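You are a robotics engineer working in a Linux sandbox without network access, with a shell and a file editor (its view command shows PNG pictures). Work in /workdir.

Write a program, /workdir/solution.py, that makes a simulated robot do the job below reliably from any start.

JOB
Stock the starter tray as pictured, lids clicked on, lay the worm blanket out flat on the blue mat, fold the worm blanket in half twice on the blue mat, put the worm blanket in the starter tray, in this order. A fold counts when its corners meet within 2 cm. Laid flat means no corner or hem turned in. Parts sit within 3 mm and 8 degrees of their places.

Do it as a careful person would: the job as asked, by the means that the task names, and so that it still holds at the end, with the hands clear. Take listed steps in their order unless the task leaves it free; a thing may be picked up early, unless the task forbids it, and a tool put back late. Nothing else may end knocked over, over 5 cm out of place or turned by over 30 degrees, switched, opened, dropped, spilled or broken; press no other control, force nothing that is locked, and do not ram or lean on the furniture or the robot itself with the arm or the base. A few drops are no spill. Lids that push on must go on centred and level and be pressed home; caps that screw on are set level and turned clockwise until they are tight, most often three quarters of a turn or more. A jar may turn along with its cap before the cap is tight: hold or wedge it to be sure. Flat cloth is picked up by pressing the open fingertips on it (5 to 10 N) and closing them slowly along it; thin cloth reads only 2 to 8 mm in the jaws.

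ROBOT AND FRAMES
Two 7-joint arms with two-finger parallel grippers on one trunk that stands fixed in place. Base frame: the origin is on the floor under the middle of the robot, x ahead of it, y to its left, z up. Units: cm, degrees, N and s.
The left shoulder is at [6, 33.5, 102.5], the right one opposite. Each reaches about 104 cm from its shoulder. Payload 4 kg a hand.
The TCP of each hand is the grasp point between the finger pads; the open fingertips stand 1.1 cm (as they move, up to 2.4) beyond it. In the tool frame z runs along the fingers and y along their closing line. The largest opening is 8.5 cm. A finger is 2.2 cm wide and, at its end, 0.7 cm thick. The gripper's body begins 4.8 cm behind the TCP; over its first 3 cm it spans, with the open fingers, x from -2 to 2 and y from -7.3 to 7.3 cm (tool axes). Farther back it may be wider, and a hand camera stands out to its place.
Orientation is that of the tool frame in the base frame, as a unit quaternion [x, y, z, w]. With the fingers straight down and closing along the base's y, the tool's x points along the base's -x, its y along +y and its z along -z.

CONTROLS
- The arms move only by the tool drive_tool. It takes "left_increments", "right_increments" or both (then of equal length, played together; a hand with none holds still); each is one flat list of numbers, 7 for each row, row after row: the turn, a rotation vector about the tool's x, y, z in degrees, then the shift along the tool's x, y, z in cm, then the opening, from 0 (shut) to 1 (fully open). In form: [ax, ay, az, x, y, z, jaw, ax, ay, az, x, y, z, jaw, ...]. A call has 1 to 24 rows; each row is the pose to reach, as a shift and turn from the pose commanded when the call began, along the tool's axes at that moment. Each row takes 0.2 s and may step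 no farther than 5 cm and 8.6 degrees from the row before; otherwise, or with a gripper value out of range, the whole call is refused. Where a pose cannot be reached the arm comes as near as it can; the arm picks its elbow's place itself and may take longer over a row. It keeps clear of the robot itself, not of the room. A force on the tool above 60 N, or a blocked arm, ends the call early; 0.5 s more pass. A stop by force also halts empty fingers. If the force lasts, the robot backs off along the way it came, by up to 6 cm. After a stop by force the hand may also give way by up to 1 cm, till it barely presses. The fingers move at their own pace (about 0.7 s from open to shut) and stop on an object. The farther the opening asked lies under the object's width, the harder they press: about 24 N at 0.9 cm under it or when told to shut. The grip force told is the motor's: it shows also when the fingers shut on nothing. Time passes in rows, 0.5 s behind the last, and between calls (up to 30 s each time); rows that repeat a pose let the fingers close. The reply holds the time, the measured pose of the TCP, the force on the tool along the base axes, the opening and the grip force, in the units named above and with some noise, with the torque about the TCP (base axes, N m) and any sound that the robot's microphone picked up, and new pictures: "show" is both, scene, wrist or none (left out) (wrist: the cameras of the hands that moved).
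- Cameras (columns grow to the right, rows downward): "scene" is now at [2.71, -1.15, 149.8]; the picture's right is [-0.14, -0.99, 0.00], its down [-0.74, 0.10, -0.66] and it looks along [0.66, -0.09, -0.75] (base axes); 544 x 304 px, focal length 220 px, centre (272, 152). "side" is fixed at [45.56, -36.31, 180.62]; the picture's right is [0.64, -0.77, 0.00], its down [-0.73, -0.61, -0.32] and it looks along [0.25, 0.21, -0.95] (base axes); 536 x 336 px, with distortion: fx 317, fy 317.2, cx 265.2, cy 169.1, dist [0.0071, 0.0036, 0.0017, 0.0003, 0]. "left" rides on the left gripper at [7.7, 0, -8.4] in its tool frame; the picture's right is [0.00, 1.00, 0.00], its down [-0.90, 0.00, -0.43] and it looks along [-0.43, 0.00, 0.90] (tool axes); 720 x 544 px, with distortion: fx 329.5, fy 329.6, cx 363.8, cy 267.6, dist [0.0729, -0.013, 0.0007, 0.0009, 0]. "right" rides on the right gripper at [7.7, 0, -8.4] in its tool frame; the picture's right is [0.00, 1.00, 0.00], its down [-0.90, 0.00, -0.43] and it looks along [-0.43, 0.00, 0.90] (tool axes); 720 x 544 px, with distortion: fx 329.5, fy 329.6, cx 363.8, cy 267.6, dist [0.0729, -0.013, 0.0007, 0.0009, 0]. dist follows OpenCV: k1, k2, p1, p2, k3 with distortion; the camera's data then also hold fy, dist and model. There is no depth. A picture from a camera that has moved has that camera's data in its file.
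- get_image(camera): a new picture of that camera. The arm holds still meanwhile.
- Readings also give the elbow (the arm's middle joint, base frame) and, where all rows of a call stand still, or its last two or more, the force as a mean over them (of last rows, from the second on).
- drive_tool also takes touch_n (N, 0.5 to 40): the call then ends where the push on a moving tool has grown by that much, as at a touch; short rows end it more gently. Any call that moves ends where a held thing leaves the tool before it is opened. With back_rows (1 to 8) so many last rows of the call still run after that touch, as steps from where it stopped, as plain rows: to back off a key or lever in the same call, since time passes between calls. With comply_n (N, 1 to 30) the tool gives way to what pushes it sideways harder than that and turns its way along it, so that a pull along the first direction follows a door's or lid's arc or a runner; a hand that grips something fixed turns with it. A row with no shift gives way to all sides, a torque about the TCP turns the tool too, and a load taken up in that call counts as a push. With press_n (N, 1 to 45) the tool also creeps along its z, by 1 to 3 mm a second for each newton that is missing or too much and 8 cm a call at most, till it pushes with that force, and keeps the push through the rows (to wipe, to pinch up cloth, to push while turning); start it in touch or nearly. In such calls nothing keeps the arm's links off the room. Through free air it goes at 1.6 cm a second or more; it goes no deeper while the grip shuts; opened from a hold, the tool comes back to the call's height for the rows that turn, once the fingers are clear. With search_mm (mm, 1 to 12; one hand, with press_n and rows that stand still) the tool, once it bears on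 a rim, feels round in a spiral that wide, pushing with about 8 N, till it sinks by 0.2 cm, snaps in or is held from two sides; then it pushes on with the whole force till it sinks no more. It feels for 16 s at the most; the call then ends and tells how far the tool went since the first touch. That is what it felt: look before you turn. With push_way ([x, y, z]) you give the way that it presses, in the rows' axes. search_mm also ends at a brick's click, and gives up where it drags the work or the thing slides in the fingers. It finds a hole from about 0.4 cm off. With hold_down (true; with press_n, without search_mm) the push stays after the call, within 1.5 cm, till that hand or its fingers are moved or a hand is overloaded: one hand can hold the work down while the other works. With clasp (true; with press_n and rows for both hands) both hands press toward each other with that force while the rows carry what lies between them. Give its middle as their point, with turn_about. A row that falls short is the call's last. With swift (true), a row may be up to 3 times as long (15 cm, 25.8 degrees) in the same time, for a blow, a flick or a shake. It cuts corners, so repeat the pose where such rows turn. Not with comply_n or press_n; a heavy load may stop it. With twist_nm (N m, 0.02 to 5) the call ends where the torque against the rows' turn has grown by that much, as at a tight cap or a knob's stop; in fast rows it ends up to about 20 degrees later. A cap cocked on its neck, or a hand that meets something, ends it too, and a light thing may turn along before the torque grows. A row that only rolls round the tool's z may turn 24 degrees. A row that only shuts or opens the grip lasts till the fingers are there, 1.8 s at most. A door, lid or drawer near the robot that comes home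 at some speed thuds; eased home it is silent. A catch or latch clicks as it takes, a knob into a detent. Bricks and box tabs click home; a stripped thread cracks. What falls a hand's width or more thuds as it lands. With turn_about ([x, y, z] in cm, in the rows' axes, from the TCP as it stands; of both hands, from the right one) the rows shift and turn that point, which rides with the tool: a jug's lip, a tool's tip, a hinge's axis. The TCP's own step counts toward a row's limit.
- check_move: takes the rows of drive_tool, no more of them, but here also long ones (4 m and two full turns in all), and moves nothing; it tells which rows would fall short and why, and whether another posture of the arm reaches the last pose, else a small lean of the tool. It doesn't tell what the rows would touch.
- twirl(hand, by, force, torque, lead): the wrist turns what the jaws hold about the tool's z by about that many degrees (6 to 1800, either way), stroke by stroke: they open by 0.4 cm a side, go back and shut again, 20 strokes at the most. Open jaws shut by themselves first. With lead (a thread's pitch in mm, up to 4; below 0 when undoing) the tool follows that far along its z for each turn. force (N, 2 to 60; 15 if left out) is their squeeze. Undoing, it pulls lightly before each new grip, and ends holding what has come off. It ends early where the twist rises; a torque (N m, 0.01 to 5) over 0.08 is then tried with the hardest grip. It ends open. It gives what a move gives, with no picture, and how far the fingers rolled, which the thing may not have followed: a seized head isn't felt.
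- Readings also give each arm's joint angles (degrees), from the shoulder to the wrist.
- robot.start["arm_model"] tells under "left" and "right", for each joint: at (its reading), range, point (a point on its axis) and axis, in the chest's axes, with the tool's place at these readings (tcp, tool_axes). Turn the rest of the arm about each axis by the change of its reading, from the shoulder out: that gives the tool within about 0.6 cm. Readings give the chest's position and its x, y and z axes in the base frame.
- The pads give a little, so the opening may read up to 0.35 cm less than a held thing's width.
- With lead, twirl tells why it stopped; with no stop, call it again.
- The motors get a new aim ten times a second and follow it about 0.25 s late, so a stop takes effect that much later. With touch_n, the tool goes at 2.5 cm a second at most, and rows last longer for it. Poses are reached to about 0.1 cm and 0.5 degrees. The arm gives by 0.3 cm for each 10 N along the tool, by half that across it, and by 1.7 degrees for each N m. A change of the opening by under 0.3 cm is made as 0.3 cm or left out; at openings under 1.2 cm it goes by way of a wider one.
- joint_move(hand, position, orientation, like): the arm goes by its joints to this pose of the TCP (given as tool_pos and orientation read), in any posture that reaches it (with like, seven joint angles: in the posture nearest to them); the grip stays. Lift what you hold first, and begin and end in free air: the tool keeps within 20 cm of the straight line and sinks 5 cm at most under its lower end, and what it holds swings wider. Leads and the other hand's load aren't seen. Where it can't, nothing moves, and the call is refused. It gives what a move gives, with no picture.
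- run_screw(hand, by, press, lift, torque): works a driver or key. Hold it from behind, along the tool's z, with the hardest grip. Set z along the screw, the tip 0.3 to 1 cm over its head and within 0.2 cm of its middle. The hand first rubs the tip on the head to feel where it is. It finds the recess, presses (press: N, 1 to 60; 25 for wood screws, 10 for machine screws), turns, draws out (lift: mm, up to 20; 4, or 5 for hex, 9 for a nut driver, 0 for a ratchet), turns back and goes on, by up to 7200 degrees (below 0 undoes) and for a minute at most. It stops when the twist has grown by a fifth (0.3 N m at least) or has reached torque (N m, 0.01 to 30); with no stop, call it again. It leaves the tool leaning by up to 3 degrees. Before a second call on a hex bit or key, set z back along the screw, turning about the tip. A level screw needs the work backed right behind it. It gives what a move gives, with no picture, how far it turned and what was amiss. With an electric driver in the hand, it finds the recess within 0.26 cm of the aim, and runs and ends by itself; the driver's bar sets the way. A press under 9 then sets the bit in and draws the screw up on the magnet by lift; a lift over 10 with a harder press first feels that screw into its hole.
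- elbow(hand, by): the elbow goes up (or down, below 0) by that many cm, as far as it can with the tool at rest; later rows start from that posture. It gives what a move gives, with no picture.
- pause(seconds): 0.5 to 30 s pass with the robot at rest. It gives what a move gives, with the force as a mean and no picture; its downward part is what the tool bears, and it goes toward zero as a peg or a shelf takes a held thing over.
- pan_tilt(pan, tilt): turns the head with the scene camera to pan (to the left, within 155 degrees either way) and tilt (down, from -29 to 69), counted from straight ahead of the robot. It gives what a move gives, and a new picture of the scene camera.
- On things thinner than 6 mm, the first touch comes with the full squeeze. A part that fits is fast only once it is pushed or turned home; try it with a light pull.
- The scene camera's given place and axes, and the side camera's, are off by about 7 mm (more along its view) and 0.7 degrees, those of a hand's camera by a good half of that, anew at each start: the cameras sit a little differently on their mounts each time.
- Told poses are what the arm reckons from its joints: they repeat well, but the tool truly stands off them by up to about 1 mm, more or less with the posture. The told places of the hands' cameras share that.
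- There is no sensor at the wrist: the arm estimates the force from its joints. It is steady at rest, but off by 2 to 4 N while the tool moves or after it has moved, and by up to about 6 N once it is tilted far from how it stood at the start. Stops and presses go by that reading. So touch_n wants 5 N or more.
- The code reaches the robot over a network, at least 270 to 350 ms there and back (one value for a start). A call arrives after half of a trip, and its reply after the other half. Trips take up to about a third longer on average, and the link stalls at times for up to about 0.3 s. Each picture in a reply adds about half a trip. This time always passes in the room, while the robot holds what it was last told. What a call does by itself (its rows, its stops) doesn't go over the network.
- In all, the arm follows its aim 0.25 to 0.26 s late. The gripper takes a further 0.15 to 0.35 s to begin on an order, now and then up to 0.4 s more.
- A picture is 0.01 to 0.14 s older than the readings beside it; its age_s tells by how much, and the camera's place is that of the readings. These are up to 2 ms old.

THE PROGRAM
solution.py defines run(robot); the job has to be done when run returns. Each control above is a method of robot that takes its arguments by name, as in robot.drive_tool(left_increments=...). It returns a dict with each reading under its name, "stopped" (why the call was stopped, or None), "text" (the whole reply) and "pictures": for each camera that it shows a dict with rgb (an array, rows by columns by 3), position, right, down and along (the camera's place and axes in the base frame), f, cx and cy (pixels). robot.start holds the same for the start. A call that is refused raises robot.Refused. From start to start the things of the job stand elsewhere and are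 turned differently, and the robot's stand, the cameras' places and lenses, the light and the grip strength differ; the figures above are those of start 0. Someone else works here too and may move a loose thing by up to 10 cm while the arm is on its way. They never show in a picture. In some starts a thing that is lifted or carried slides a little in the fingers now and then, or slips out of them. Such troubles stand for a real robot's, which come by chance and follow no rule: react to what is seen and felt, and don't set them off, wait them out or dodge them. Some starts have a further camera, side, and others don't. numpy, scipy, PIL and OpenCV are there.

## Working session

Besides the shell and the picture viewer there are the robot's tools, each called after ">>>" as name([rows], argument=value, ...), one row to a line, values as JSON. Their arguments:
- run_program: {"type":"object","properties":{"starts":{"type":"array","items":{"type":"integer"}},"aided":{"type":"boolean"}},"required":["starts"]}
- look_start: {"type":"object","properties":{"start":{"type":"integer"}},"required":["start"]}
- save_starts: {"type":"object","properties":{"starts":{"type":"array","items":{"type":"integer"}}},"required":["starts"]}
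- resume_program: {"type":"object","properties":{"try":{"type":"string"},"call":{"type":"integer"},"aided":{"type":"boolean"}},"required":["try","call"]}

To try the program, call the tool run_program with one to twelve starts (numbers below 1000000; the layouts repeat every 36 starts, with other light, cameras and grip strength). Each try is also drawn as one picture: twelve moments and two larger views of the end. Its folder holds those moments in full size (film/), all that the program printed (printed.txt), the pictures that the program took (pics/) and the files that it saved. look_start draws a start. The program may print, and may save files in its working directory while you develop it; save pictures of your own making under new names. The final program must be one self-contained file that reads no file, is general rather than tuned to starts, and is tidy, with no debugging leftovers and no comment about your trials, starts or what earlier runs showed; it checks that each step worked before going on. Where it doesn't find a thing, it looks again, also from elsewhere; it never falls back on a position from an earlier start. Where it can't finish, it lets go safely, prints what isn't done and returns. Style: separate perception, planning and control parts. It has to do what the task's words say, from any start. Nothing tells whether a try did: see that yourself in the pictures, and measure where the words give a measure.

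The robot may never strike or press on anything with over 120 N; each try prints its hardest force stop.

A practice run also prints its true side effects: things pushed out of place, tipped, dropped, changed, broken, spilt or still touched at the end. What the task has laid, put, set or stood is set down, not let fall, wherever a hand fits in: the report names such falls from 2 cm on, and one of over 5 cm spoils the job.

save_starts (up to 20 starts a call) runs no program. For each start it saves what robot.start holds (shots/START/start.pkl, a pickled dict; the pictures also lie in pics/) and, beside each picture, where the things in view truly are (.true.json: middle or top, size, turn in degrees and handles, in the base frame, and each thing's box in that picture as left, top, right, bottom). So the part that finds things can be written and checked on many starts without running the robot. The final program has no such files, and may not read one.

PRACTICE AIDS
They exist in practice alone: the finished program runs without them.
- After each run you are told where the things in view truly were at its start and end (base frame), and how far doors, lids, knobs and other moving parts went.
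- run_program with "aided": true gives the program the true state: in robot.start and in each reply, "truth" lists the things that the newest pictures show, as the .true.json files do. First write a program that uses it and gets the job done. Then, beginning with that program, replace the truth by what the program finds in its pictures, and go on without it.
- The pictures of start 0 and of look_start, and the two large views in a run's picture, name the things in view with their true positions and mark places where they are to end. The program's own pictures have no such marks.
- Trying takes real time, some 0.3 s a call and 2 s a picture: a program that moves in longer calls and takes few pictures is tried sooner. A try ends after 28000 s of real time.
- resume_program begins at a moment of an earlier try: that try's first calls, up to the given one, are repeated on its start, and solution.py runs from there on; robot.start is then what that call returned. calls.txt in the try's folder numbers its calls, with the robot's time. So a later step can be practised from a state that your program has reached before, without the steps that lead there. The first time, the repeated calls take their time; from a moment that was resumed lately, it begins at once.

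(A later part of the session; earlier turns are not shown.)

```bash
cd /workdir && ls -la . src dev exp tools runs | head -120 && wc -l src/*
```

```text
.:
total 84
drwxr-xr-x 11 agent agent  4096 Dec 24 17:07 .
drwxr-xr-x 22 root  root   4096 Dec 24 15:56 ..
drwxr-xr-x  2 agent agent  4096 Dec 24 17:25 dev
drwxr-xr-x  2 agent agent  4096 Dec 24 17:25 exp
drwxr-xr-x  2 agent agent  4096 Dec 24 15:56 pics
drwxr-xr-x 42 agent agent  4096 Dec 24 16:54 runs
drwxr-xr-x 26 agent agent  4096 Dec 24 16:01 shots
-rw-r--r--  1 agent agent 35364 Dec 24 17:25 solution.py
drwxr-xr-x  2 agent agent  4096 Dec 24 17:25 src
drwxr-xr-x  3 agent agent  4096 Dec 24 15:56 start0
drwxr-xr-x  2 agent agent  4096 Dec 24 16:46 tools
drwxr-xr-x  2 agent agent  4096 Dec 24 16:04 v

dev:
total 28
drwxr-xr-x  2 agent agent 4096 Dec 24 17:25 .
drwxr-xr-x 11 agent agent 4096 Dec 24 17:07 ..
-rwxr-xr-x  1 agent agent  235 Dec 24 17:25 build.sh
-rw-r--r--  1 agent agent  678 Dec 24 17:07 data.py
-rw-r--r--  1 agent agent  512 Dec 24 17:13 load.py
-rw-r--r--  1 agent agent 1082 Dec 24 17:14 mount9.pkl
-rw-r--r--  1 agent agent 2808 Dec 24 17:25 trace.py

exp:
total 72
drwxr-xr-x  2 agent agent 4096 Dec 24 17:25 .
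drwxr-xr-x 11 agent agent 4096 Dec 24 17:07 ..
-rw-r--r--  1 agent agent  906 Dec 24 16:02 e1.py
-rw-r--r--  1 agent agent 1131 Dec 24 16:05 e2.py
-rw-r--r--  1 agent agent  977 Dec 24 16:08 e3.py
-rw-r--r--  1 agent agent 1024 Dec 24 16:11 e4.py
-rw-r--r--  1 agent agent 2042 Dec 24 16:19 e5.py
-rw-r--r--  1 agent agent  444 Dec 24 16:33 e6.py
-rw-r--r--  1 agent agent 4681 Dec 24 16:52 e7.py
-rw-r--r--  1 agent agent 6607 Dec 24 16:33 flat1.py
-rw-r--r--  1 agent agent 5419 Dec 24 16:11 lib0.py
-rw-r--r--  1 agent agent 9333 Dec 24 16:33 lib1.py
-rw-r--r--  1 agent agent  209 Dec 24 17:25 s1.py

runs:
total 168
drwxr-xr-x 42 agent agent 4096 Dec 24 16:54 .
drwxr-xr-x 11 agent agent 4096 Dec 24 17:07 ..
drwxr-xr-x  4 agent agent 4096 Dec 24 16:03 003_start0
drwxr-xr-x  4 agent agent 4096 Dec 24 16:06 004_start0
drwxr-xr-x  4 agent agent 4096 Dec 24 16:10 005_start0
drwxr-xr-x  4 agent agent 4096 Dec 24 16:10 005_start1
drwxr-xr-x  4 agent agent 4096 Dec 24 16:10 005_start2
drwxr-xr-x  4 agent agent 4096 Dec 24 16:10 005_start3
drwxr-xr-x  4 agent agent 4096 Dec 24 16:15 006_start0
drwxr-xr-x  4 agent agent 4096 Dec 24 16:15 006_start1
drwxr-xr-x  4 agent agent 4096 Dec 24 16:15 006_start2
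drwxr-xr-x  4 agent agent 4096 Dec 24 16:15 006_start3
drwxr-xr-x  4 agent agent 4096 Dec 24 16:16 006_start4
drwxr-xr-x  4 agent agent 4096 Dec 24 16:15 006_start5
drwxr-xr-x  4 agent agent 4096 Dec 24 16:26 007_start0
drwxr-xr-x  4 agent agent 4096 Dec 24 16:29 007_start1
drwxr-xr-x  4 agent agent 4096 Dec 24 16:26 007_start2
drwxr-xr-x  4 agent agent 4096 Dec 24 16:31 007_start3
drwxr-xr-x  4 agent agent 4096 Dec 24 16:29 007_start5
drwxr-xr-x  4 agent agent 4096 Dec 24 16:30 007_start6
drwxr-xr-x  4 agent agent 4096 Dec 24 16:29 007_start8
drwxr-xr-x  4 agent agent 4096 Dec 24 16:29 007_start9
drwxr-xr-x  4 agent agent 4096 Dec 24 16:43 008_start0
drwxr-xr-x  4 agent agent 4096 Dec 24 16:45 008_start1
drwxr-xr-x  4 agent agent 4096 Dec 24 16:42 008_start2
drwxr-xr-x  4 agent agent 4096 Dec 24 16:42 008_start3
drwxr-xr-x  4 agent agent 4096 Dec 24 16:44 008_start5
drwxr-xr-x  4 agent agent 4096 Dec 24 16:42 008_start6
drwxr-xr-x  4 agent agent 4096 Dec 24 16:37 008_start8
drwxr-xr-x  4 agent agent 4096 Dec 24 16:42 008_start9
drwxr-xr-x  4 agent agent 4096 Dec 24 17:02 009_start0
drwxr-xr-x  4 agent agent 4096 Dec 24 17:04 009_start1
drwxr-xr-x  4 agent agent 4096 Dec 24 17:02 009_start10
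drwxr-xr-x  4 agent agent 4096 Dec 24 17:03 009_start11
drwxr-xr-x  4 agent agent 4096 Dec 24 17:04 009_start2
drwxr-xr-x  4 agent agent 4096 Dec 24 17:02 009_start3
drwxr-xr-x  4 agent agent 4096 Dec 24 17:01 009_start4
drwxr-xr-x  4 agent agent 4096 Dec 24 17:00 009_start5
drwxr-xr-x  4 agent agent 4096 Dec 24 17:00 009_start6
drwxr-xr-x  4 agent agent 4096 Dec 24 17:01 009_start7
drwxr-xr-x  4 agent agent 4096 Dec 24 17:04 009_start8
drwxr-xr-x  4 agent agent 4096 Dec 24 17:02 009_start9

src:
total 60
drwxr-xr-x  2 agent agent 4096 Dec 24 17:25 .
drwxr-xr-x 11 agent agent 4096 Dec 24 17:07 ..
-rw-r--r--  1 agent agent 1801 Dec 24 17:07 00_head.py
-rw-r--r--  1 agent agent 4275 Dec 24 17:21 10_camera.py
-rw-r--r--  1 agent agent 8329 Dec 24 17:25 20_parts.py
-rw-r--r--  1 agent agent 4204 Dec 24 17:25 40_plan.py
-rw-r--r--  1 agent agent 4597 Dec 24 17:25 50_control.py
-rw-r--r--  1 agent agent 9141 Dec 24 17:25 60_stock.py

tools:
total 20
drwxr-xr-x  2 agent agent 4096 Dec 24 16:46 .
drwxr-xr-x 11 agent agent 4096 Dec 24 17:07 ..
-rw-r--r--  1 agent agent 1027 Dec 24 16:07 cam.py
-rw-r--r--  1 agent agent  885 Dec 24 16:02 mont.py
-rw-r--r--  1 agent agent  447 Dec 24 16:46 pics.py
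   66 src/00_head.py
   84 src/10_camera.py
  172 src/20_parts.py
  105 src/40_plan.py
   93 src/50_control.py
  178 src/60_stock.py
  698 total
```

```bash
cd /workdir && cat src/00_head.py src/10_camera.py src/20_parts.py
```

```text
"""Stock the starter tray, then lay out, fold twice and pack the worm blanket.

Parts of this file: geometry, perception (pictures in, places out), planning (places in,
poses out), control (poses in, robot calls out) and the job's steps.
Units are cm, degrees and N; places are in the robot's base frame.
"""
from dataclasses import dataclass
from itertools import combinations, product

import cv2
import numpy as np
from scipy.ndimage import map_coordinates
from scipy.optimize import least_squares
from scipy.spatial.transform import Rotation

# ======================================================================== geometry

UP = np.array([0.0, 0.0, 1.0])
HANDS = ("left", "right")
SIDE = {"left": 1, "right": -1}
OTHER = {"left": "right", "right": "left"}


def unit(v):
    v = np.asarray(v, float)
    return v / np.maximum(np.linalg.norm(v, axis=-1, keepdims=True), 1e-9)


def dist(a, b):
    return np.linalg.norm(np.asarray(a, float) - np.asarray(b, float), axis=-1)


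def heading(v):
    return np.degrees(np.arctan2(v[1], v[0]))


def way(angle):
    return np.array([np.cos(np.radians(angle)), np.sin(np.radians(angle))])


def wrap(angle, period=360):
    return (angle + period / 2) % period - period / 2


def cross2(a, b):
    return a[..., 0] * b[..., 1] - a[..., 1] * b[..., 0]


def xyz(p, z):
    """The point, or the points, p at height z."""
    p = np.asarray(p, float)
    return np.concatenate([p[..., :2], np.full(p.shape[:-1] + (1,), z, float)], axis=-1)


def turn(axis, angle):
    return Rotation.from_rotvec(np.radians(angle) * unit(axis)).as_matrix()


def ramp(x, low, high):
    """0 at low, 1 at high, linear in between."""
    return np.clip((x - low) / (high - low), 0, 1)


def grid(xs, ys):
    return np.stack(np.meshgrid(xs, ys, indexing="ij"), axis=-1)

# ======================================================================== perception: pictures

# Hue window and least saturation of each paint, in a picture balanced on the white table.
PAINTS = {"red": (-18, 16, 0.40), "yellow": (39, 70, 0.48), "green": (95, 170, 0.25),
          "blue": (195, 235, 0.25), "brown": (5, 36, 0.38), "tan": (20, 52, 0.30)}


class View:
    """One picture with the camera that took it."""

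    def __init__(self, picture, mount=None):
        self.raw = np.asarray(picture["rgb"], np.float32)
        self.told_place = np.array(picture["position"], float)
        self.told_axes = np.array([picture[k] for k in ("right", "down", "along")], float).T
        self.focal = np.array([picture["f"], picture.get("fy", picture["f"])])
        self.centre = np.array([picture["cx"], picture["cy"]])
        self.lens = np.array(picture.get("dist", np.zeros(5)), float)
        self.remount(np.zeros(6) if mount is None else mount)
        unclipped = self.raw[self.raw.max(axis=2) < 252]
        least = unclipped.min(axis=1)
        low, high = np.percentile(least, [94, 99])
        white = np.median(unclipped[(least >= low) & (least <= high)], axis=0)
        self.rgb = cv2.GaussianBlur(self.raw / white.astype(np.float32), (0, 0), 0.7)
        self.hsv = cv2.cvtColor(self.rgb, cv2.COLOR_RGB2HSV)
        self._paints = {}

    def remount(self, mount):
        """Apply the camera's true seat: a shift (cm) and a turn (degrees) in its own axes."""
        self.place = self.told_place + self.told_axes @ mount[:3]
        self.axes = self.told_axes @ Rotation.from_rotvec(np.radians(mount[3:])).as_matrix()

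    def project(self, points):
        q = (np.asarray(points, float) - self.place) @ self.axes
        depth = np.maximum(q[..., 2], 0.1)
        x, y = q[..., 0] / depth, q[..., 1] / depth
        r = np.minimum(x * x + y * y, 3)
        k1, k2, p1, p2, k3 = self.lens
        gain = 1 + r * (k1 + r * (k2 + r * k3))
        bent = np.stack([x * gain + 2 * p1 * x * y + p2 * (r + 2 * x * x),
                         y * gain + p1 * (r + 2 * y * y) + 2 * p2 * x * y], axis=-1)
        return bent * self.focal + self.centre

    def sample(self, image, uv):
        """The image at the pixel places uv; zero outside the picture."""
        at = [uv[..., 1], uv[..., 0]]
        if image.ndim == 2:
            return map_coordinates(image, at, order=1)
        return np.stack([map_coordinates(image[..., k], at, order=1) for k in range(3)], axis=-1)

    def shows(self, uv, margin=3):
        size = np.array(self.raw.shape[1::-1])
        return ((uv >= margin) & (uv < size - margin)).all(axis=-1)

    def paint(self, name):
        """How much each pixel looks like that paint, from 0 to 1."""
        if name not in self._paints:
            hue, saturation, value = np.moveaxis(self.hsv, -1, 0)
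            if name == "white":
                like = ramp(saturation, 0.36, 0.22)
            else:
                low, high, least = PAINTS[name]
                off = np.abs(wrap(hue - (low + high) / 2)) - (high - low) / 2
                like = ramp(off, 3, -3) * ramp(saturation, least - 0.06, least + 0.06) * ramp(value, 0.06, 0.12)
            self._paints[name] = like.astype(np.float32)
        return self._paints[name]

    def contrast(self, uv, normal, reach=1.2):
        """Colour difference across the pixel places uv, along their normals."""
        a, b = (np.sqrt(self.sample(self.rgb, uv + s * reach * normal) + 0.02) for s in (1, -1))
        return dist(a, b) * self.shows(uv)

    def edges(self, uv, normal, span):
        """The sharpest colour step within span pixels of each place; also its strength."""
        steps = np.arange(-span, span + 0.01, 0.2)
        line = uv[:, None] + normal[:, None] * steps[:, None]
        a, b = (self.sample(self.rgb, line + s * 0.7 * normal[:, None]) for s in (1, -1))
        slope = dist(a, b)
        peak = np.zeros_like(slope, bool)
        peak[:, 1:-1] = (slope[:, 1:-1] >= slope[:, :-2]) & (slope[:, 1:-1] > slope[:, 2:])
        merit = slope * peak * np.exp(-0.5 * (steps / (0.6 * span)) ** 2)
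        best = merit.argmax(axis=1)
        rows = np.arange(len(uv))
        return line[rows, best], (slope * peak)[rows, best] * self.shows(uv, span + 2)

# ======================================================================== perception: round parts

ANGLES = np.linspace(0, 2 * np.pi, 48, endpoint=False)
CIRCLE = np.stack([np.cos(ANGLES), np.sin(ANGLES), 0 * ANGLES], axis=-1)
TANGENT = np.cross(UP, CIRCLE)


@dataclass(frozen=True)
class Shape:
    """A round thing. Radii and heights count from the middle of its foot."""
    name: str
    radius: float
    height: float
    faces: tuple    # (r0, z0, r1, z1, paint) going up the outside; paint None is the thing's own colour
    rims: tuple     # (r, z) of edges that show from above, unless a higher one hides them
    bands: tuple    # (r, z) of edges that show on the side facing the camera


RING = Shape("ring", 2.26, 1.35, ((2.2, 1.35, 1.94, 1.35, None),), ((2.26, 1.35), (1.88, 1.35)), ())
JAR = Shape("jar", 1.8, 5.5,
            ((1.8, 0.3, 1.8, 1.4, "white"), (1.8, 1.85, 1.8, 3.5, None), (1.8, 3.9, 1.8, 4.5, "white"),
             (1.55, 4.7, 1.55, 5.4, "white"), (1.4, 5.5, 0.3, 5.5, "white")),
            ((1.42, 5.47), (1.78, 4.52)), ((1.8, 1.68), (1.8, 3.68)))
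BOTTLE = Shape("bottle", 1.8, 8.5,
               ((1.8, 1.9, 1.8, 3.6, None), (1.8, 4.1, 1.8, 5.9, "brown"), (1.7, 6.2, 1.0, 7.2, "brown")),
               ((0.75, 8.5), (1.8, 6.0)), ((1.81, 1.75), (1.81, 3.85)))
LID = Shape("lid", 1.95, 1.4, ((1.95, 0.3, 1.95, 1.3, None), (1.8, 1.35, 0.3, 1.35, None)),
            ((1.92, 1.33),), ((1.95, 0.05),))
CAP = Shape("cap", 1.25, 1.6, ((1.25, 0.3, 1.25, 1.5, None), (1.1, 1.55, 0.2, 1.55, None)),
            ((1.22, 1.52),), ((1.25, 0.05),))

# Each ring takes the container of its own colour, and that takes its matching lid.
KIT = {"green": (JAR, LID), "blue": (JAR, LID), "red": (JAR, LID), "yellow": (BOTTLE, CAP)}
TRAY_FLOOR = 0.35       # above the table
TRAY_WALL = 3.0
RING_PITCH = 5.1


def outline(view, shape, feet, axes=np.eye(3), every=1):
    """Edge points of a shape standing at each of feet, their picture normals, and which of them show."""
    feet = np.asarray(feet, float)[..., None, :]
    spokes, tangents = CIRCLE[::every] @ axes.T, TANGENT[::every] @ axes.T
    points, normals, shown = [], [], []
    for r, z in shape.rims + shape.bands:
        p = feet + r * spokes + z * axes[:, 2]
        step = view.project(p + 0.05 * tangents) - view.project(p)
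        sight = unit(view.place - p)
        clear = ((sight * spokes).sum(axis=-1) > 0.12) | ((r, z) in shape.rims)
        for wide, high in shape.rims:
            if high > z:
                passing = p + sight * ((high - z) / (sight @ axes[:, 2]))[..., None]
                clear &= dist(passing, feet + high * axes[:, 2]) > wide + 0.08
        points.append(p)
        normals.append(unit(step[..., ::-1] * [1, -1]))
        shown.append(clear)
    return np.concatenate(points, -2), np.concatenate(normals, -2), np.concatenate(shown, -1)


def edge_score(view, shape, feet, axes=np.eye(3), every=1):
    """How well the picture's edges follow the shape's, from 0 to 1."""
    points, normals, shown = outline(view, shape, feet, axes, every)
    contrast = view.contrast(view.project(points), normals)
    return (contrast / (contrast + 0.06) * shown).sum(axis=-1) / shown.sum(axis=-1)


def paint_score(view, shape, colour, feet, axes=np.eye(3)):
    """How well the picture's colours agree with the shape's, from 0 to 1."""
    feet = np.asarray(feet, float)[..., None, :]
    spokes = CIRCLE[::3] @ axes.T
    sums = {}
    for r0, z0, r1, z1, paint in shape.faces:
        normal = unit((z1 - z0) * spokes + (r0 - r1) * axes[:, 2])
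        for t in (0.15, 0.85):
            p = feet + (r0 + t * (r1 - r0)) * spokes + (z0 + t * (z1 - z0)) * axes[:, 2]
            weight = np.maximum((unit(view.place - p) * normal).sum(axis=-1), 0)
            like = view.sample(view.paint(paint or colour), view.project(p))
            hit, total = sums.get(paint, (0, 0))
            sums[paint] = hit + (like * weight).sum(axis=-1), total + weight.sum(axis=-1)
    return np.prod([hit / (total + 0.3) for hit, total in sums.values()], axis=0)


def match(view, shape, colour, feet, axes=np.eye(3)):
    return paint_score(view, shape, colour, feet, axes) * edge_score(view, shape, feet, axes, every=2)


def box(centre, reach, step):
    """Grid points round centre; reach gives the half extent along each axis."""
    spans = [np.arange(-r, r + 1e-6, step) for r in reach]
    return np.asarray(centre, float) + np.array(list(product(*spans)))


def best_of(score, places):
    values = score(places)
    return places[values.argmax()], values.max()


def sweep(view, shape, colour, z, region):
    """Best match anywhere in region (x0, x1, y0, y1) for a shape with its foot at z: (foot, score)."""
    feet = xyz(grid(np.arange(*region[:2], 0.25), np.arange(*region[2:], 0.25)).reshape(-1, 2), z)
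    r0, z0, r1, z1, _ = next(face for face in shape.faces if face[4] is None)
    toward = unit(xyz(view.place - feet, 0))
    probe = view.project(feet + (r0 + r1) / 2 * toward + (z0 + z1) / 2 * UP)
    feet = feet[view.sample(view.paint(colour), probe) > 0.4]
    if not len(feet):
        return None, 0.0
    values = np.concatenate([match(view, shape, colour, part) for part in np.array_split(feet, len(feet) // 3000 + 1)])
    return best_of(lambda p: match(view, shape, colour, p), box(feet[values.argmax()], (0.3, 0.3, 0), 0.1))


def edge_marks(view, shape, foot, axes=np.eye(3), span=2.2):
    """Picture edges near the shape's: (points from the foot in its axes, pixels found, normals, share found)."""
    points, normals, shown = outline(view, shape, foot, axes)
    pixels, strength = view.edges(view.project(points[shown]), normals[shown], span)
    good = strength > 0.025
    return (points[shown][good] - foot) @ axes, pixels[good], normals[shown][good], good.mean()


def misfit(view, marks, foot, axes=np.eye(3)):
    points, pixels, normals, _ = marks
    return ((view.project(foot + points @ axes.T) - pixels) * normals).sum(axis=-1)


def pin_down(view, shape, guess, reach=1.0):
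    """Exact foot of an upright shape near guess, at the same height, and the share of its edges seen."""
    foot, _ = best_of(lambda p: edge_score(view, shape, p, every=2), box(guess, (reach, reach, 0), 0.07))
    for span in (2.6, 2.0):
        marks = edge_marks(view, shape, foot, span=span)
        if marks[3] < 0.3:
            return foot, 0.0
        fit = least_squares(lambda p: misfit(view, marks, xyz(p, foot[2])), foot[:2], loss="soft_l1", f_scale=0.4)
        foot = xyz(fit.x, foot[2])
    return foot, marks[3] * np.mean(np.abs(fit.fun) < 1.0)


def find_rings(view, z, region):
    """Feet of the four rings, by colour; None unless they stand in an even row."""
    rings = {}
    for colour in KIT:
        rings[colour], score = sweep(view, RING, colour, z, region)
        if score < 0.2:
            return None
    gaps = sorted(dist(a, b) for a, b in combinations(rings.values(), 2))
    return rings if np.allclose(gaps, RING_PITCH * np.array([1, 1, 1, 2, 2, 3]), rtol=0.1) else None


def seat_camera(views, rings):
    """From pictures of the empty rings taken from several sides: the camera's seat and the rings' feet."""
    start = np.array(list(rings.values()))
    seen = []
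    for view, (i, colour) in product(views, enumerate(rings)):
        def score(p):
            return match(view, RING, colour, p)
        foot, _ = best_of(score, box(start[i], (1.8, 1.8, 0), 0.15))
        ray = unit(foot + RING.height * UP - view.place)
        foot, quality = best_of(score, np.concatenate([box(foot + k * ray, (0.12, 0.12, 0), 0.06)
                                                       for k in np.arange(-2, 2.1, 0.25)]))
        if quality > 0.35:
            seen.append((view, i, edge_marks(view, RING, foot)))
    if len({id(view) for view, _, _ in seen}) < 3:
        return None

    def residuals(x):
        for view in views:
            view.remount(x[:6])
        feet = xyz(x[7:].reshape(-1, 2), x[6])
        return np.concatenate([misfit(view, marks, feet[i]) for view, i, marks in seen] + [2 * x[:6]])

    fit = least_squares(residuals, np.r_[np.zeros(6), start[0, 2], start[:, :2].ravel()], loss="soft_l1", f_scale=0.4)
    if np.median(np.abs(fit.fun)) > 0.45:
        return None
    return fit.x[:6], dict(zip(rings, xyz(fit.x[7:].reshape(-1, 2), fit.x[6])))
```

```bash
cd /workdir && cat src/40_plan.py src/50_control.py
```

```text
# ======================================================================== planning: the arms

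SHOULDER = {"left": np.array([6, 33.5, 102.5]), "right": np.array([6, -33.5, 102.5])}
WRIST_BACK = 31.0       # from the TCP to the middle of the wrist
EASY_REACH = 70.0       # from the shoulder to the middle of the wrist
FULL_OPEN = 8.5
TIP = 2.4               # shut fingertips beyond the TCP
REST = {"left": (52, 32, 104), "right": (52, -22, 104)}
REST_JOINTS = [0, 15, 0, 95, 0, 55, 0]


def hand_axes(yaw, pitch):
    """Tool axes with the fingers down, leaning by pitch toward the heading yaw, the camera on that side."""
    return Rotation.from_euler("ZYX", [yaw, -pitch, 180], degrees=True).as_matrix()


def tip_length(opening):
    """How far the fingertips stand beyond the TCP."""
    return np.interp(opening, [0, 2, 4, 5, 6, 7, 8.5], [2.4, 2.38, 2.2, 2.03, 1.82, 1.55, 1.1])


def radial(hand, p):
    return heading(np.asarray(p)[:2] - SHOULDER[hand][:2])


def stretch(hand, tcp, axes):
    return dist(tcp - WRIST_BACK * axes[:, 2], SHOULDER[hand])


def least_pitch(hand, tcp, yaw, at_least):
    """The most upright lean at this heading with which the hand reaches tcp easily."""
    for pitch in range(at_least, 61):
        if stretch(hand, tcp, hand_axes(yaw, pitch)) <= EASY_REACH:
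            break
    return pitch


# ======================================================================== planning: the kit

@dataclass
class Grip:
    yaw: float
    pitch: float
    offset: np.ndarray      # TCP from the part's foot, for yaw 0
    opening: float

    @property
    def axes(self):
        return hand_axes(self.yaw, self.pitch)

    def tcp(self, foot):
        return foot + turn(UP, self.yaw) @ self.offset


def finger_hull(opening):
    """Points on the outside of the fingers and their linkage, in tool axes."""
    sections = ((0, 0.7, 1.1), (1.5, 1.1, 1.1), (3, 1.5, 1.3), (4.5, 2.4, 1.4), (6, 3.2, 1.8), (7.5, 3.4, 2.0))
    return np.array([(x, side * y, tip_length(opening) - back)
                     for back, thick, half in sections for x in (-half, 0, half)
                     for y in (opening / 2, opening / 2 + thick) for side in (1, -1)])


def posts(rings, table):
    """The tray's walls as a row of thin posts: (foot, radius, height)."""
    return [(xyz(p, table), 0.2, TRAY_WALL) for a, b in zip(*(np.roll(tray_corners(rings), k, 0) for k in (0, 1)))
            for p in np.linspace(a, b, 30)]


def tray_frame(rings):
    """Middle of the row of rings, the way along the row and the way from it into the big bay."""
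    feet = np.array(list(rings.values()))[:, :2]
    middle = feet.mean(axis=0)
    along = np.linalg.svd(feet - middle)[2][0]
    along = along * np.sign(along[0])
    return middle, along, np.array([-along[1], along[0]])


def tray_corners(rings):
    middle, along, inward = tray_frame(rings)
    return np.array([middle + a * along + b * inward for a, b in ((-10.75, -3.2), (10.75, -3.2), (10.75, 29.8), (-10.75, 29.8))])


def plan_grip(shape, foot, ring, obstacles):
    """A grip that keeps clear of the obstacles and still reaches the ring with the part upright."""
    pitch = least_pitch("right", ring + 15 * UP, 0, 15)
    lowest = {JAR: 2.9, BOTTLE: 3.9}.get(shape, 0.3)
    tips = np.array([0.25, 0, lowest + 1.1 * np.sin(np.radians(pitch))])
    offset = tips - tip_length(2 * shape.radius) * hand_axes(0, pitch)[:, 2]
    opening = 2 * shape.radius + 1.4

    def merit(grip):
        hull = grip.tcp(foot) + finger_hull(opening) @ grip.axes.T
        room = min([1.2] + [np.maximum(dist(hull[:, :2], p[:2]) - r, hull[:, 2] - p[2] - h).min() for p, r, h in obstacles])
        too_far = max(stretch("right", grip.tcp(foot) + 8 * UP, grip.axes) - EASY_REACH, 0)
        return room - too_far - 0.003 * abs(grip.yaw - radial("right", foot))

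    return max((Grip(yaw, pitch, offset, opening) for yaw in range(-90, 101, 5)), key=merit)


def carry_height(a, b, obstacles):
    """Height at which a foot carried from a to b passes over the obstacles."""
    path = np.linspace(a[:2], b[:2], 40)
    tops = [p[2] + h for p, r, h in obstacles if dist(path, p[:2]).min() < r + 4.0]
    return max(tops + [a[2], b[2]]) + 1.2

# ======================================================================== control

class Trouble(Exception):
    """A step did not go as planned; it may be tried again."""


class Arms:
    """Straight-line moves and pictures. A pose is (TCP, tool axes, opening in cm); None keeps a value."""

    def __init__(self, robot):
        self.robot = robot
        self.state = robot.start
        self.jaw = {hand: min(FULL_OPEN, self.width(hand)) for hand in HANDS}
        self.mount = {hand: np.zeros(6) for hand in HANDS}

    def tcp(self, hand):
        return np.array(self.state[hand + "_tool_pos"], float)

    def axes(self, hand):
        return Rotation.from_quat(self.state[hand + "_orientation"]).as_matrix()

    def tip(self, hand):
        return self.tcp(hand) + TIP * self.axes(hand)[:, 2]

    def force(self, hand):
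        return np.array(self.state[hand + "_wrist_force"], float)

    def width(self, hand):
        return self.state[hand + "_gripper_width"]

    def look(self, hand):
        return View(self.robot.get_image(camera=hand)["pictures"][hand], self.mount[hand])

    def unwind(self, hand):
        """Go to the resting pose by the joints, into the posture that all other moves start from."""
        orientation = Rotation.from_matrix(hand_axes(0, 15)).as_quat()
        self.state = self.robot.joint_move(hand=hand, position=list(REST[hand]), orientation=orientation.tolist(),
                                           like=REST_JOINTS)

    def rest(self, *hands):
        self.move({hand: [(REST[hand], hand_axes(0, 15), FULL_OPEN)] for hand in hands})

    def go(self, hand, tcp=None, axes=None, jaw=None, **options):
        return self.move({hand: [(tcp, axes, jaw)]}, **options)

    def rise(self, hands, by, **options):
        return self.move({hand: [(self.tcp(hand) + by * UP, None, None)] for hand in hands}, **options)

    def move(self, paths, step=4.5, least_rows=1, hold=0, **options):
        """Take each hand through its poses, all in step. Returns why a guarded move stopped, or None."""
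        rows = {hand: [] for hand in paths}
        now = {hand: (self.tcp(hand), self.axes(hand), self.jaw[hand]) for hand in paths}
        for goals in zip(*paths.values()):
            legs = {}
            for hand, goal in zip(paths, goals):
                p0, axes0, jaw0 = now[hand]
                now[hand] = p, axes, jaw = [old if new is None else new for old, new in zip(now[hand], goal)]
                legs[hand] = p0, np.subtract(p, p0), axes0, Rotation.from_matrix(axes0.T @ axes).as_rotvec(), jaw0, jaw - jaw0
            count = int(np.ceil(max([least_rows] + [max(np.linalg.norm(leg[1]) / step, np.degrees(np.linalg.norm(leg[3])) / 7.5)
                                                    for leg in legs.values()])))
            for hand, (p0, shift, axes0, spin, jaw0, opening) in legs.items():
                rows[hand] += [(p0 + t * shift, axes0 @ Rotation.from_rotvec(t * spin).as_matrix(), jaw0 + t * opening)
                               for t in np.arange(1, count + 1) / count]
        rows = {hand: poses + poses[-1:] * hold for hand, poses in rows.items()}
        total = len(next(iter(rows.values())))
        for chunk in np.array_split(np.arange(total), (total + 23) // 24):
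            stopped = self._drive({hand: [poses[i] for i in chunk] for hand, poses in rows.items()}, options)
            if stopped:
                return stopped
        return None

    def _drive(self, rows, options):
        increments = {}
        for hand, poses in rows.items():
            p0, axes0 = self.tcp(hand), self.axes(hand)
            increments[hand + "_increments"] = [
                float(v) for p, axes, jaw in poses
                for v in (*Rotation.from_matrix(axes0.T @ axes).as_rotvec(degrees=True), *(axes0.T @ (p - p0)),
                          np.clip(jaw / FULL_OPEN, 0, 1))]
            self.jaw[hand] = poses[-1][2]
        try:
            self.state = self.robot.drive_tool(**increments, **options)
        except self.robot.Refused as refusal:
            raise Trouble(f"a move was refused: {refusal}") from refusal
        stopped = self.state["stopped"]
        if stopped and any(word in stopped for word in ("left the tool", "passed its limit", "blocked")):
            raise Trouble(stopped.split(";")[0])
        return stopped

    def press_down(self, hand, force, rows, **options):
        """Push straight down with that force, whatever the lean of the hand."""
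        return self.go(hand, least_rows=rows, press_n=force, push_way=(self.axes(hand).T @ -UP).tolist(), **options)
```

```bash
cd /workdir && cat src/60_stock.py dev/trace.py dev/build.sh exp/s1.py
```

```text
# ======================================================================== the job: stocking the tray

TABLE_NEAR = 74.0                   # about; the true height is measured
WORK_AREA = (49, 92, -52, 30)       # x0, x1, y0, y1 of the table top within the right hand's reach


def attempt(step, tries, recover):
    """Run a step until it goes through without trouble."""
    for left in reversed(range(tries)):
        try:
            return step()
        except Trouble as trouble:
            print("trouble:", trouble)
            recover()
            if not left:
                raise


class Stocker:
    """Puts the containers in their rings and the lids on them, with the right hand."""

    TRAY_VIEWS = (((66, -28, 104), 0, 20), ((66, -40, 100), 0, 25), ((66, -10, 104), 20, 25))
    CONTAINER_VIEWS = (((68, -28, 97), 0, 0), ((65, -38, 98), -30, 0), ((64, -8, 98), 30, 8),
                       ((46, -25, 100), 0, 28), ((50, -2, 100), 30, 30), ((62, -30, 104), 0, 40))
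    LID_VIEWS = (((56, -28, 100), 0, 20), ((58, -6, 102), 20, 25), ((70, -30, 102), 0, 25)) + CONTAINER_VIEWS

    def __init__(self, arms):
        self.arms = arms
        self.table = TABLE_NEAR
        self.rings = {}
        self.filled = {colour: 0 for colour in KIT}     # parts in place at each ring

    def view_from(self, tcp, yaw, pitch, jaw=None):
        self.arms.go("right", tcp, hand_axes(yaw, pitch), jaw)
        return self.arms.look("right")

    def find_tray(self):
        """Find the rings, and by them the table's height and the seat of the right camera."""
        for spot in self.TRAY_VIEWS:
            views = [self.view_from(*spot, FULL_OPEN)]
            rings = find_rings(views[0], self.table + TRAY_FLOOR, WORK_AREA)
            if rings is None:
                continue
            middle = np.mean(list(rings.values()), axis=0)
            for shift, yaw, pitch in (((-2, 1, 15), 0, 20), ((-5, -4, 15), 55, 20), ((-5, 5, 15), -55, 25), ((-5, 3, 19), 0, 42)):
                views.append(self.view_from(middle + shift, yaw, pitch))
            seated = seat_camera(views, rings)
            if seated:
                self.arms.mount["right"], self.rings = seated
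                self.table = self.rings["red"][2] - TRAY_FLOOR
                return
        raise Trouble("the tray's rings were not found")

    def seated_parts(self):
        return [(ring, 2.0, KIT[colour][0].height + 0.6) for colour, ring in self.rings.items() if self.filled[colour]]

    def find_parts(self, colour, level):
        """Foot of the wanted loose part, and the other loose parts of its kind as obstacles."""
        loose = [c for c in KIT if self.filled[c] == level]
        found = {}
        for count, spot in enumerate(self.LID_VIEWS if level else self.CONTAINER_VIEWS):
            view = self.view_from(*spot, FULL_OPEN)
            for c in loose:
                foot, score = sweep(view, KIT[c][level], c, self.table, WORK_AREA)
                if score > max((0.33, 0.5)[level], found.get(c, (None, 0))[1]):
                    found[c] = foot, score
            if colour in found and (len(found) == len(loose) or count >= 3):
                others = [(found[c][0], KIT[c][level].radius, KIT[c][level].height) for c in found if c != colour]
                return found[colour][0], others
        raise Trouble(f"the {colour} {KIT[colour][level].name} was not found")

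    def take(self, colour, level):
        """Grip the part. Returns the grip, the part's foot and the obstacles about it."""
        arms, shape = self.arms, KIT[colour][level]
        foot, others = self.find_parts(colour, level)
        obstacles = others + self.seated_parts() + posts(self.rings, self.table)
        grip = plan_grip(shape, foot, self.rings[colour], obstacles)
        hover = grip.tcp(foot) + max(shape.height - grip.offset[2] + 4.0, 4.0) * UP
        arms.move({"right": [(xyz(hover, self.table + 16), grip.axes, grip.opening), (hover, None, None)]})
        foot, seen = pin_down(arms.look("right"), shape, foot)
        if seen < 0.45:
            raise Trouble(f"the {colour} {shape.name} is no longer where it was seen")
        arms.go("right", xyz(grip.tcp(foot), hover[2]))
        if arms.go("right", grip.tcp(foot), step=0.5, touch_n=8):
            if arms.tcp("right")[2] > grip.tcp(foot)[2] + 0.5:
                raise Trouble("the fingers met something on their way down")
            arms.rise(["right"], 0.5)
        arms.go("right", jaw=2 * shape.radius - 1.1, hold=2)
        self.check_held(shape)
        held, seen = pin_down(arms.look("right"), shape, foot, 0.4)
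        return grip, held if seen > 0.35 else foot, obstacles

    def check_held(self, shape):
        if abs(self.arms.width("right") - 2 * shape.radius + 0.1) > 0.4:
            raise Trouble(f"the {shape.name} is not in the fingers")

    def sight_seat(self, view, colour, level):
        """Foot of the empty ring, or of the container in it; the tray may have shifted."""
        shape = (RING, KIT[colour][0])[level]
        guess = self.rings[colour]
        if not level:
            guess, score = best_of(lambda p: match(view, RING, colour, p), box(guess, (2, 2, 0), 0.15))
        foot, seen = pin_down(view, shape, guess, (0.2, 1.0)[level])
        if seen < 0.45 or (not level and score < 0.3):
            return None
        self.rings = {c: ring + foot - self.rings[colour] for c, ring in self.rings.items()}
        return foot

    def put(self, colour, level):
        """Bring one part to its place and leave it there."""
        arms, shape = self.arms, KIT[colour][level]
        grip, foot, obstacles = self.take(colour, level)
        in_hand = arms.axes("right").T @ (foot - arms.tcp("right"))
        upright = turn(UP, -grip.yaw) @ arms.axes("right")
        seat_up, rim_up = (KIT[colour][0].height - 0.9, 0.85) if level else (0, RING.height)
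        seat = self.rings[colour] + seat_up * UP
        high = carry_height(foot, seat + [-4, 0, 0], obstacles + [(seat, 2.0, rim_up + 1)])
        arms.rise(["right"], high - foot[2], step=2.5)
        for count in range(4):
            arms.go("right", xyz(self.rings[colour] + [-4, 0, 0], high) - upright @ in_hand, upright, step=2.5)
            self.check_held(shape)
            view = arms.look("right")
            base = self.sight_seat(view, colour, level)
            held, seen = pin_down(view, shape, arms.tcp("right") + arms.axes("right") @ in_hand, 0.3)
            if seen > 0.45:
                in_hand = arms.axes("right").T @ (held - arms.tcp("right"))
            if base is not None and self.seat_part(base + seat_up * UP - upright @ in_hand, rim_up, level):
                return self.let_go(colour, level)
            arms.rise(["right"], high - (arms.tcp("right") + upright @ in_hand)[2], step=2.5)
        self.set_back(grip, foot, high, in_hand)
        raise Trouble(f"the {colour} {shape.name} would not go home")

    def seat_part(self, home, rim_up, level):
        """Lower the held part till the TCP is at home; a lid is also pressed on. Tells whether it got there."""
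        arms = self.arms

        def short():
            return arms.tcp("right")[2] - home[2]

        arms.move({"right": [(xyz(home, arms.tcp("right")[2]), None, None), (home + (rim_up + 0.7) * UP, None, None)]},
                  step=2.5, hold=1)
        arms.go("right", home - 0.7 * UP, step=0.4, touch_n=6)
        if short() > 0.45:
            arms.press_down("right", 10, 3, search_mm=4)
        if level and short() < 0.6:
            arms.press_down("right", 24, 6)
            arms.press_down("right", 2, 6)
        return short() < 0.35

    def let_go(self, colour, level):
        arms, shape = self.arms, KIT[colour][level]
        arms.go("right", jaw=2 * shape.radius + 1.0, hold=2)
        arms.rise(["right"], 7, step=2)
        place = self.rings[colour] + level * (KIT[colour][0].height - 0.9) * UP
        foot, seen = pin_down(arms.look("right"), shape, place)
        if seen < 0.4 or dist(foot, place) > 0.7:
            raise Trouble(f"the {colour} {shape.name} is not seen in its place")
        self.filled[colour] = level + 1

    def set_back(self, grip, foot, high, in_hand):
        """Put the held part down where it came from."""
        arms = self.arms
        down = foot - grip.axes @ in_hand
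        arms.move({"right": [(down + (high - foot[2]) * UP, grip.axes, None), (down + UP, None, None)]}, step=2.5)
        arms.go("right", down - 0.3 * UP, step=0.4, touch_n=6)
        arms.go("right", jaw=grip.opening, hold=2)

    def back_off(self):
        """After trouble: lift the hand clear, letting go only of what already stands on something."""
        self.arms.go("right", jaw=max(self.arms.jaw["right"], self.arms.width("right") + 1.0), hold=2)
        self.arms.go("right", xyz(self.arms.tcp("right"), max(self.arms.tcp("right")[2], self.table + 16)), step=3)

    def stock(self):
        attempt(self.find_tray, 2, self.back_off)
        for level in (0, 1):
            for colour in sorted(KIT, key=lambda c: -self.rings[c][0]):
                attempt(lambda: self.put(colour, level), 6, self.back_off)


# ---------------- DEV TRACE
import builtins,sys,pickle,time as _time
np.set_printoptions(precision=2,suppress=True,linewidth=220)
_L=open('log.txt','w')
def log(*a): builtins.print(*a,file=_L,flush=True)
print=log
def _who():
    f=sys._getframe(2); o=[]
    while f and len(o)<3:
        n=f.f_code.co_name
        if n not in('_drive','move','go','look','<lambda>','attempt','rise','view_from','press_down','call','<dictcomp>','<listcomp>'): o.append(f'{n}:{f.f_lineno}' if not o else n)
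        if n=='run': break
        f=f.f_back
    return '<'.join(o)
def truth(rep,name='worm blanket'):
    for t in rep.get('truth',[]):
        if t['name']==name: return t
class Trace:
    def __init__(s,r): s.r=r; s.start=r.start; s.Refused=r.Refused; s.n=0; s.t0=_time.time(); s.last=r.start; s.arms=None; s.truth=r.start
    def __getattr__(s,name):
        def call(**kw):
            s.n+=1; rep=getattr(s.r,name)(**kw); who=_who()
            if rep.get('truth'): s.truth=rep
            b=truth(rep); bs=''
            if b and (b['own_corners'],b['lies_open'])!=getattr(s,'b',None): s.b=(b['own_corners'],b['lies_open']); bs=f" | B {b['own_corners']} open {b['lies_open']} top {b['top_z']}"
            if name=='get_image':
                log(f'{s.n} PIC {who} {kw["camera"]}'+bs)
                pickle.dump(dict(who=who,cam=kw['camera'],truth=rep.get('truth'),mount=s.arms and s.arms.mount,table=getattr(s,'table',None)),open('meta%03d.pkl'%s.n,'wb'))
                return rep
            s.last=rep; hs=[h for h in HANDS if h+'_increments' in kw or kw.get('hand')==h]
            o=' '.join(f"{h[0]}{np.array(rep[h+'_tool_pos'])} F{np.round(rep[h+'_wrist_force']).astype(int)} w{rep[h+'_gripper_width']} g{rep[h+'_grip_force']:.0f}" for h in hs)
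            opt={k:v for k,v in kw.items() if k in('touch_n','press_n','search_mm','swift')}
            extra=[l for l in rep['text'].split('\n') if not l.startswith(('t:','left_','right_','chest','head','stopped','left joints','right joints'))]
            log(f"{s.n} t{rep['t']:.0f}/{_time.time()-s.t0:.0f} {who} {opt or ''} {o}",('STOP '+rep['stopped'][:110].split(';')[0]) if rep['stopped'] else '',('TEXT '+' / '.join(extra)[:260]) if extra else '',bs)
            if name=='drive_tool' and not rep['stopped'] and 'press_n' not in kw:
                for h in hs:
                    R=Rotation.from_quat(s.prev[h+'_orientation']).as_matrix() if hasattr(s,'prev') else None
                    if R is not None:
                        e=dist(np.array(s.prev[h+'_tool_pos'])+R@kw[h+'_increments'][-4:-1],rep[h+'_tool_pos'])
                        if e>0.7: log('   SHORT',h,round(e,1),rep[h+'_joint angles'])
            s.prev=rep
            return rep
        return call
def begin(robot):
    t=Trace(robot); a=Arms(t); t.arms=a; return a
#!/bin/bash
# dev build: all source parts except the final run(), the trace, and an experiment
cd /workdir; cat $(ls src/*.py | grep -v 90_) dev/trace.py "$@" > solution.py; python -c "import ast;ast.parse(open('solution.py').read())"
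def run(robot):
    a=begin(robot)
    for h in HANDS: a.unwind(h)
    st=Stocker(a)
    try: st.stock()
    except Trouble as e: log('GAVE UP',e)
    log('mount',a.mount,'table',st.table)
    a.rest('right')
```

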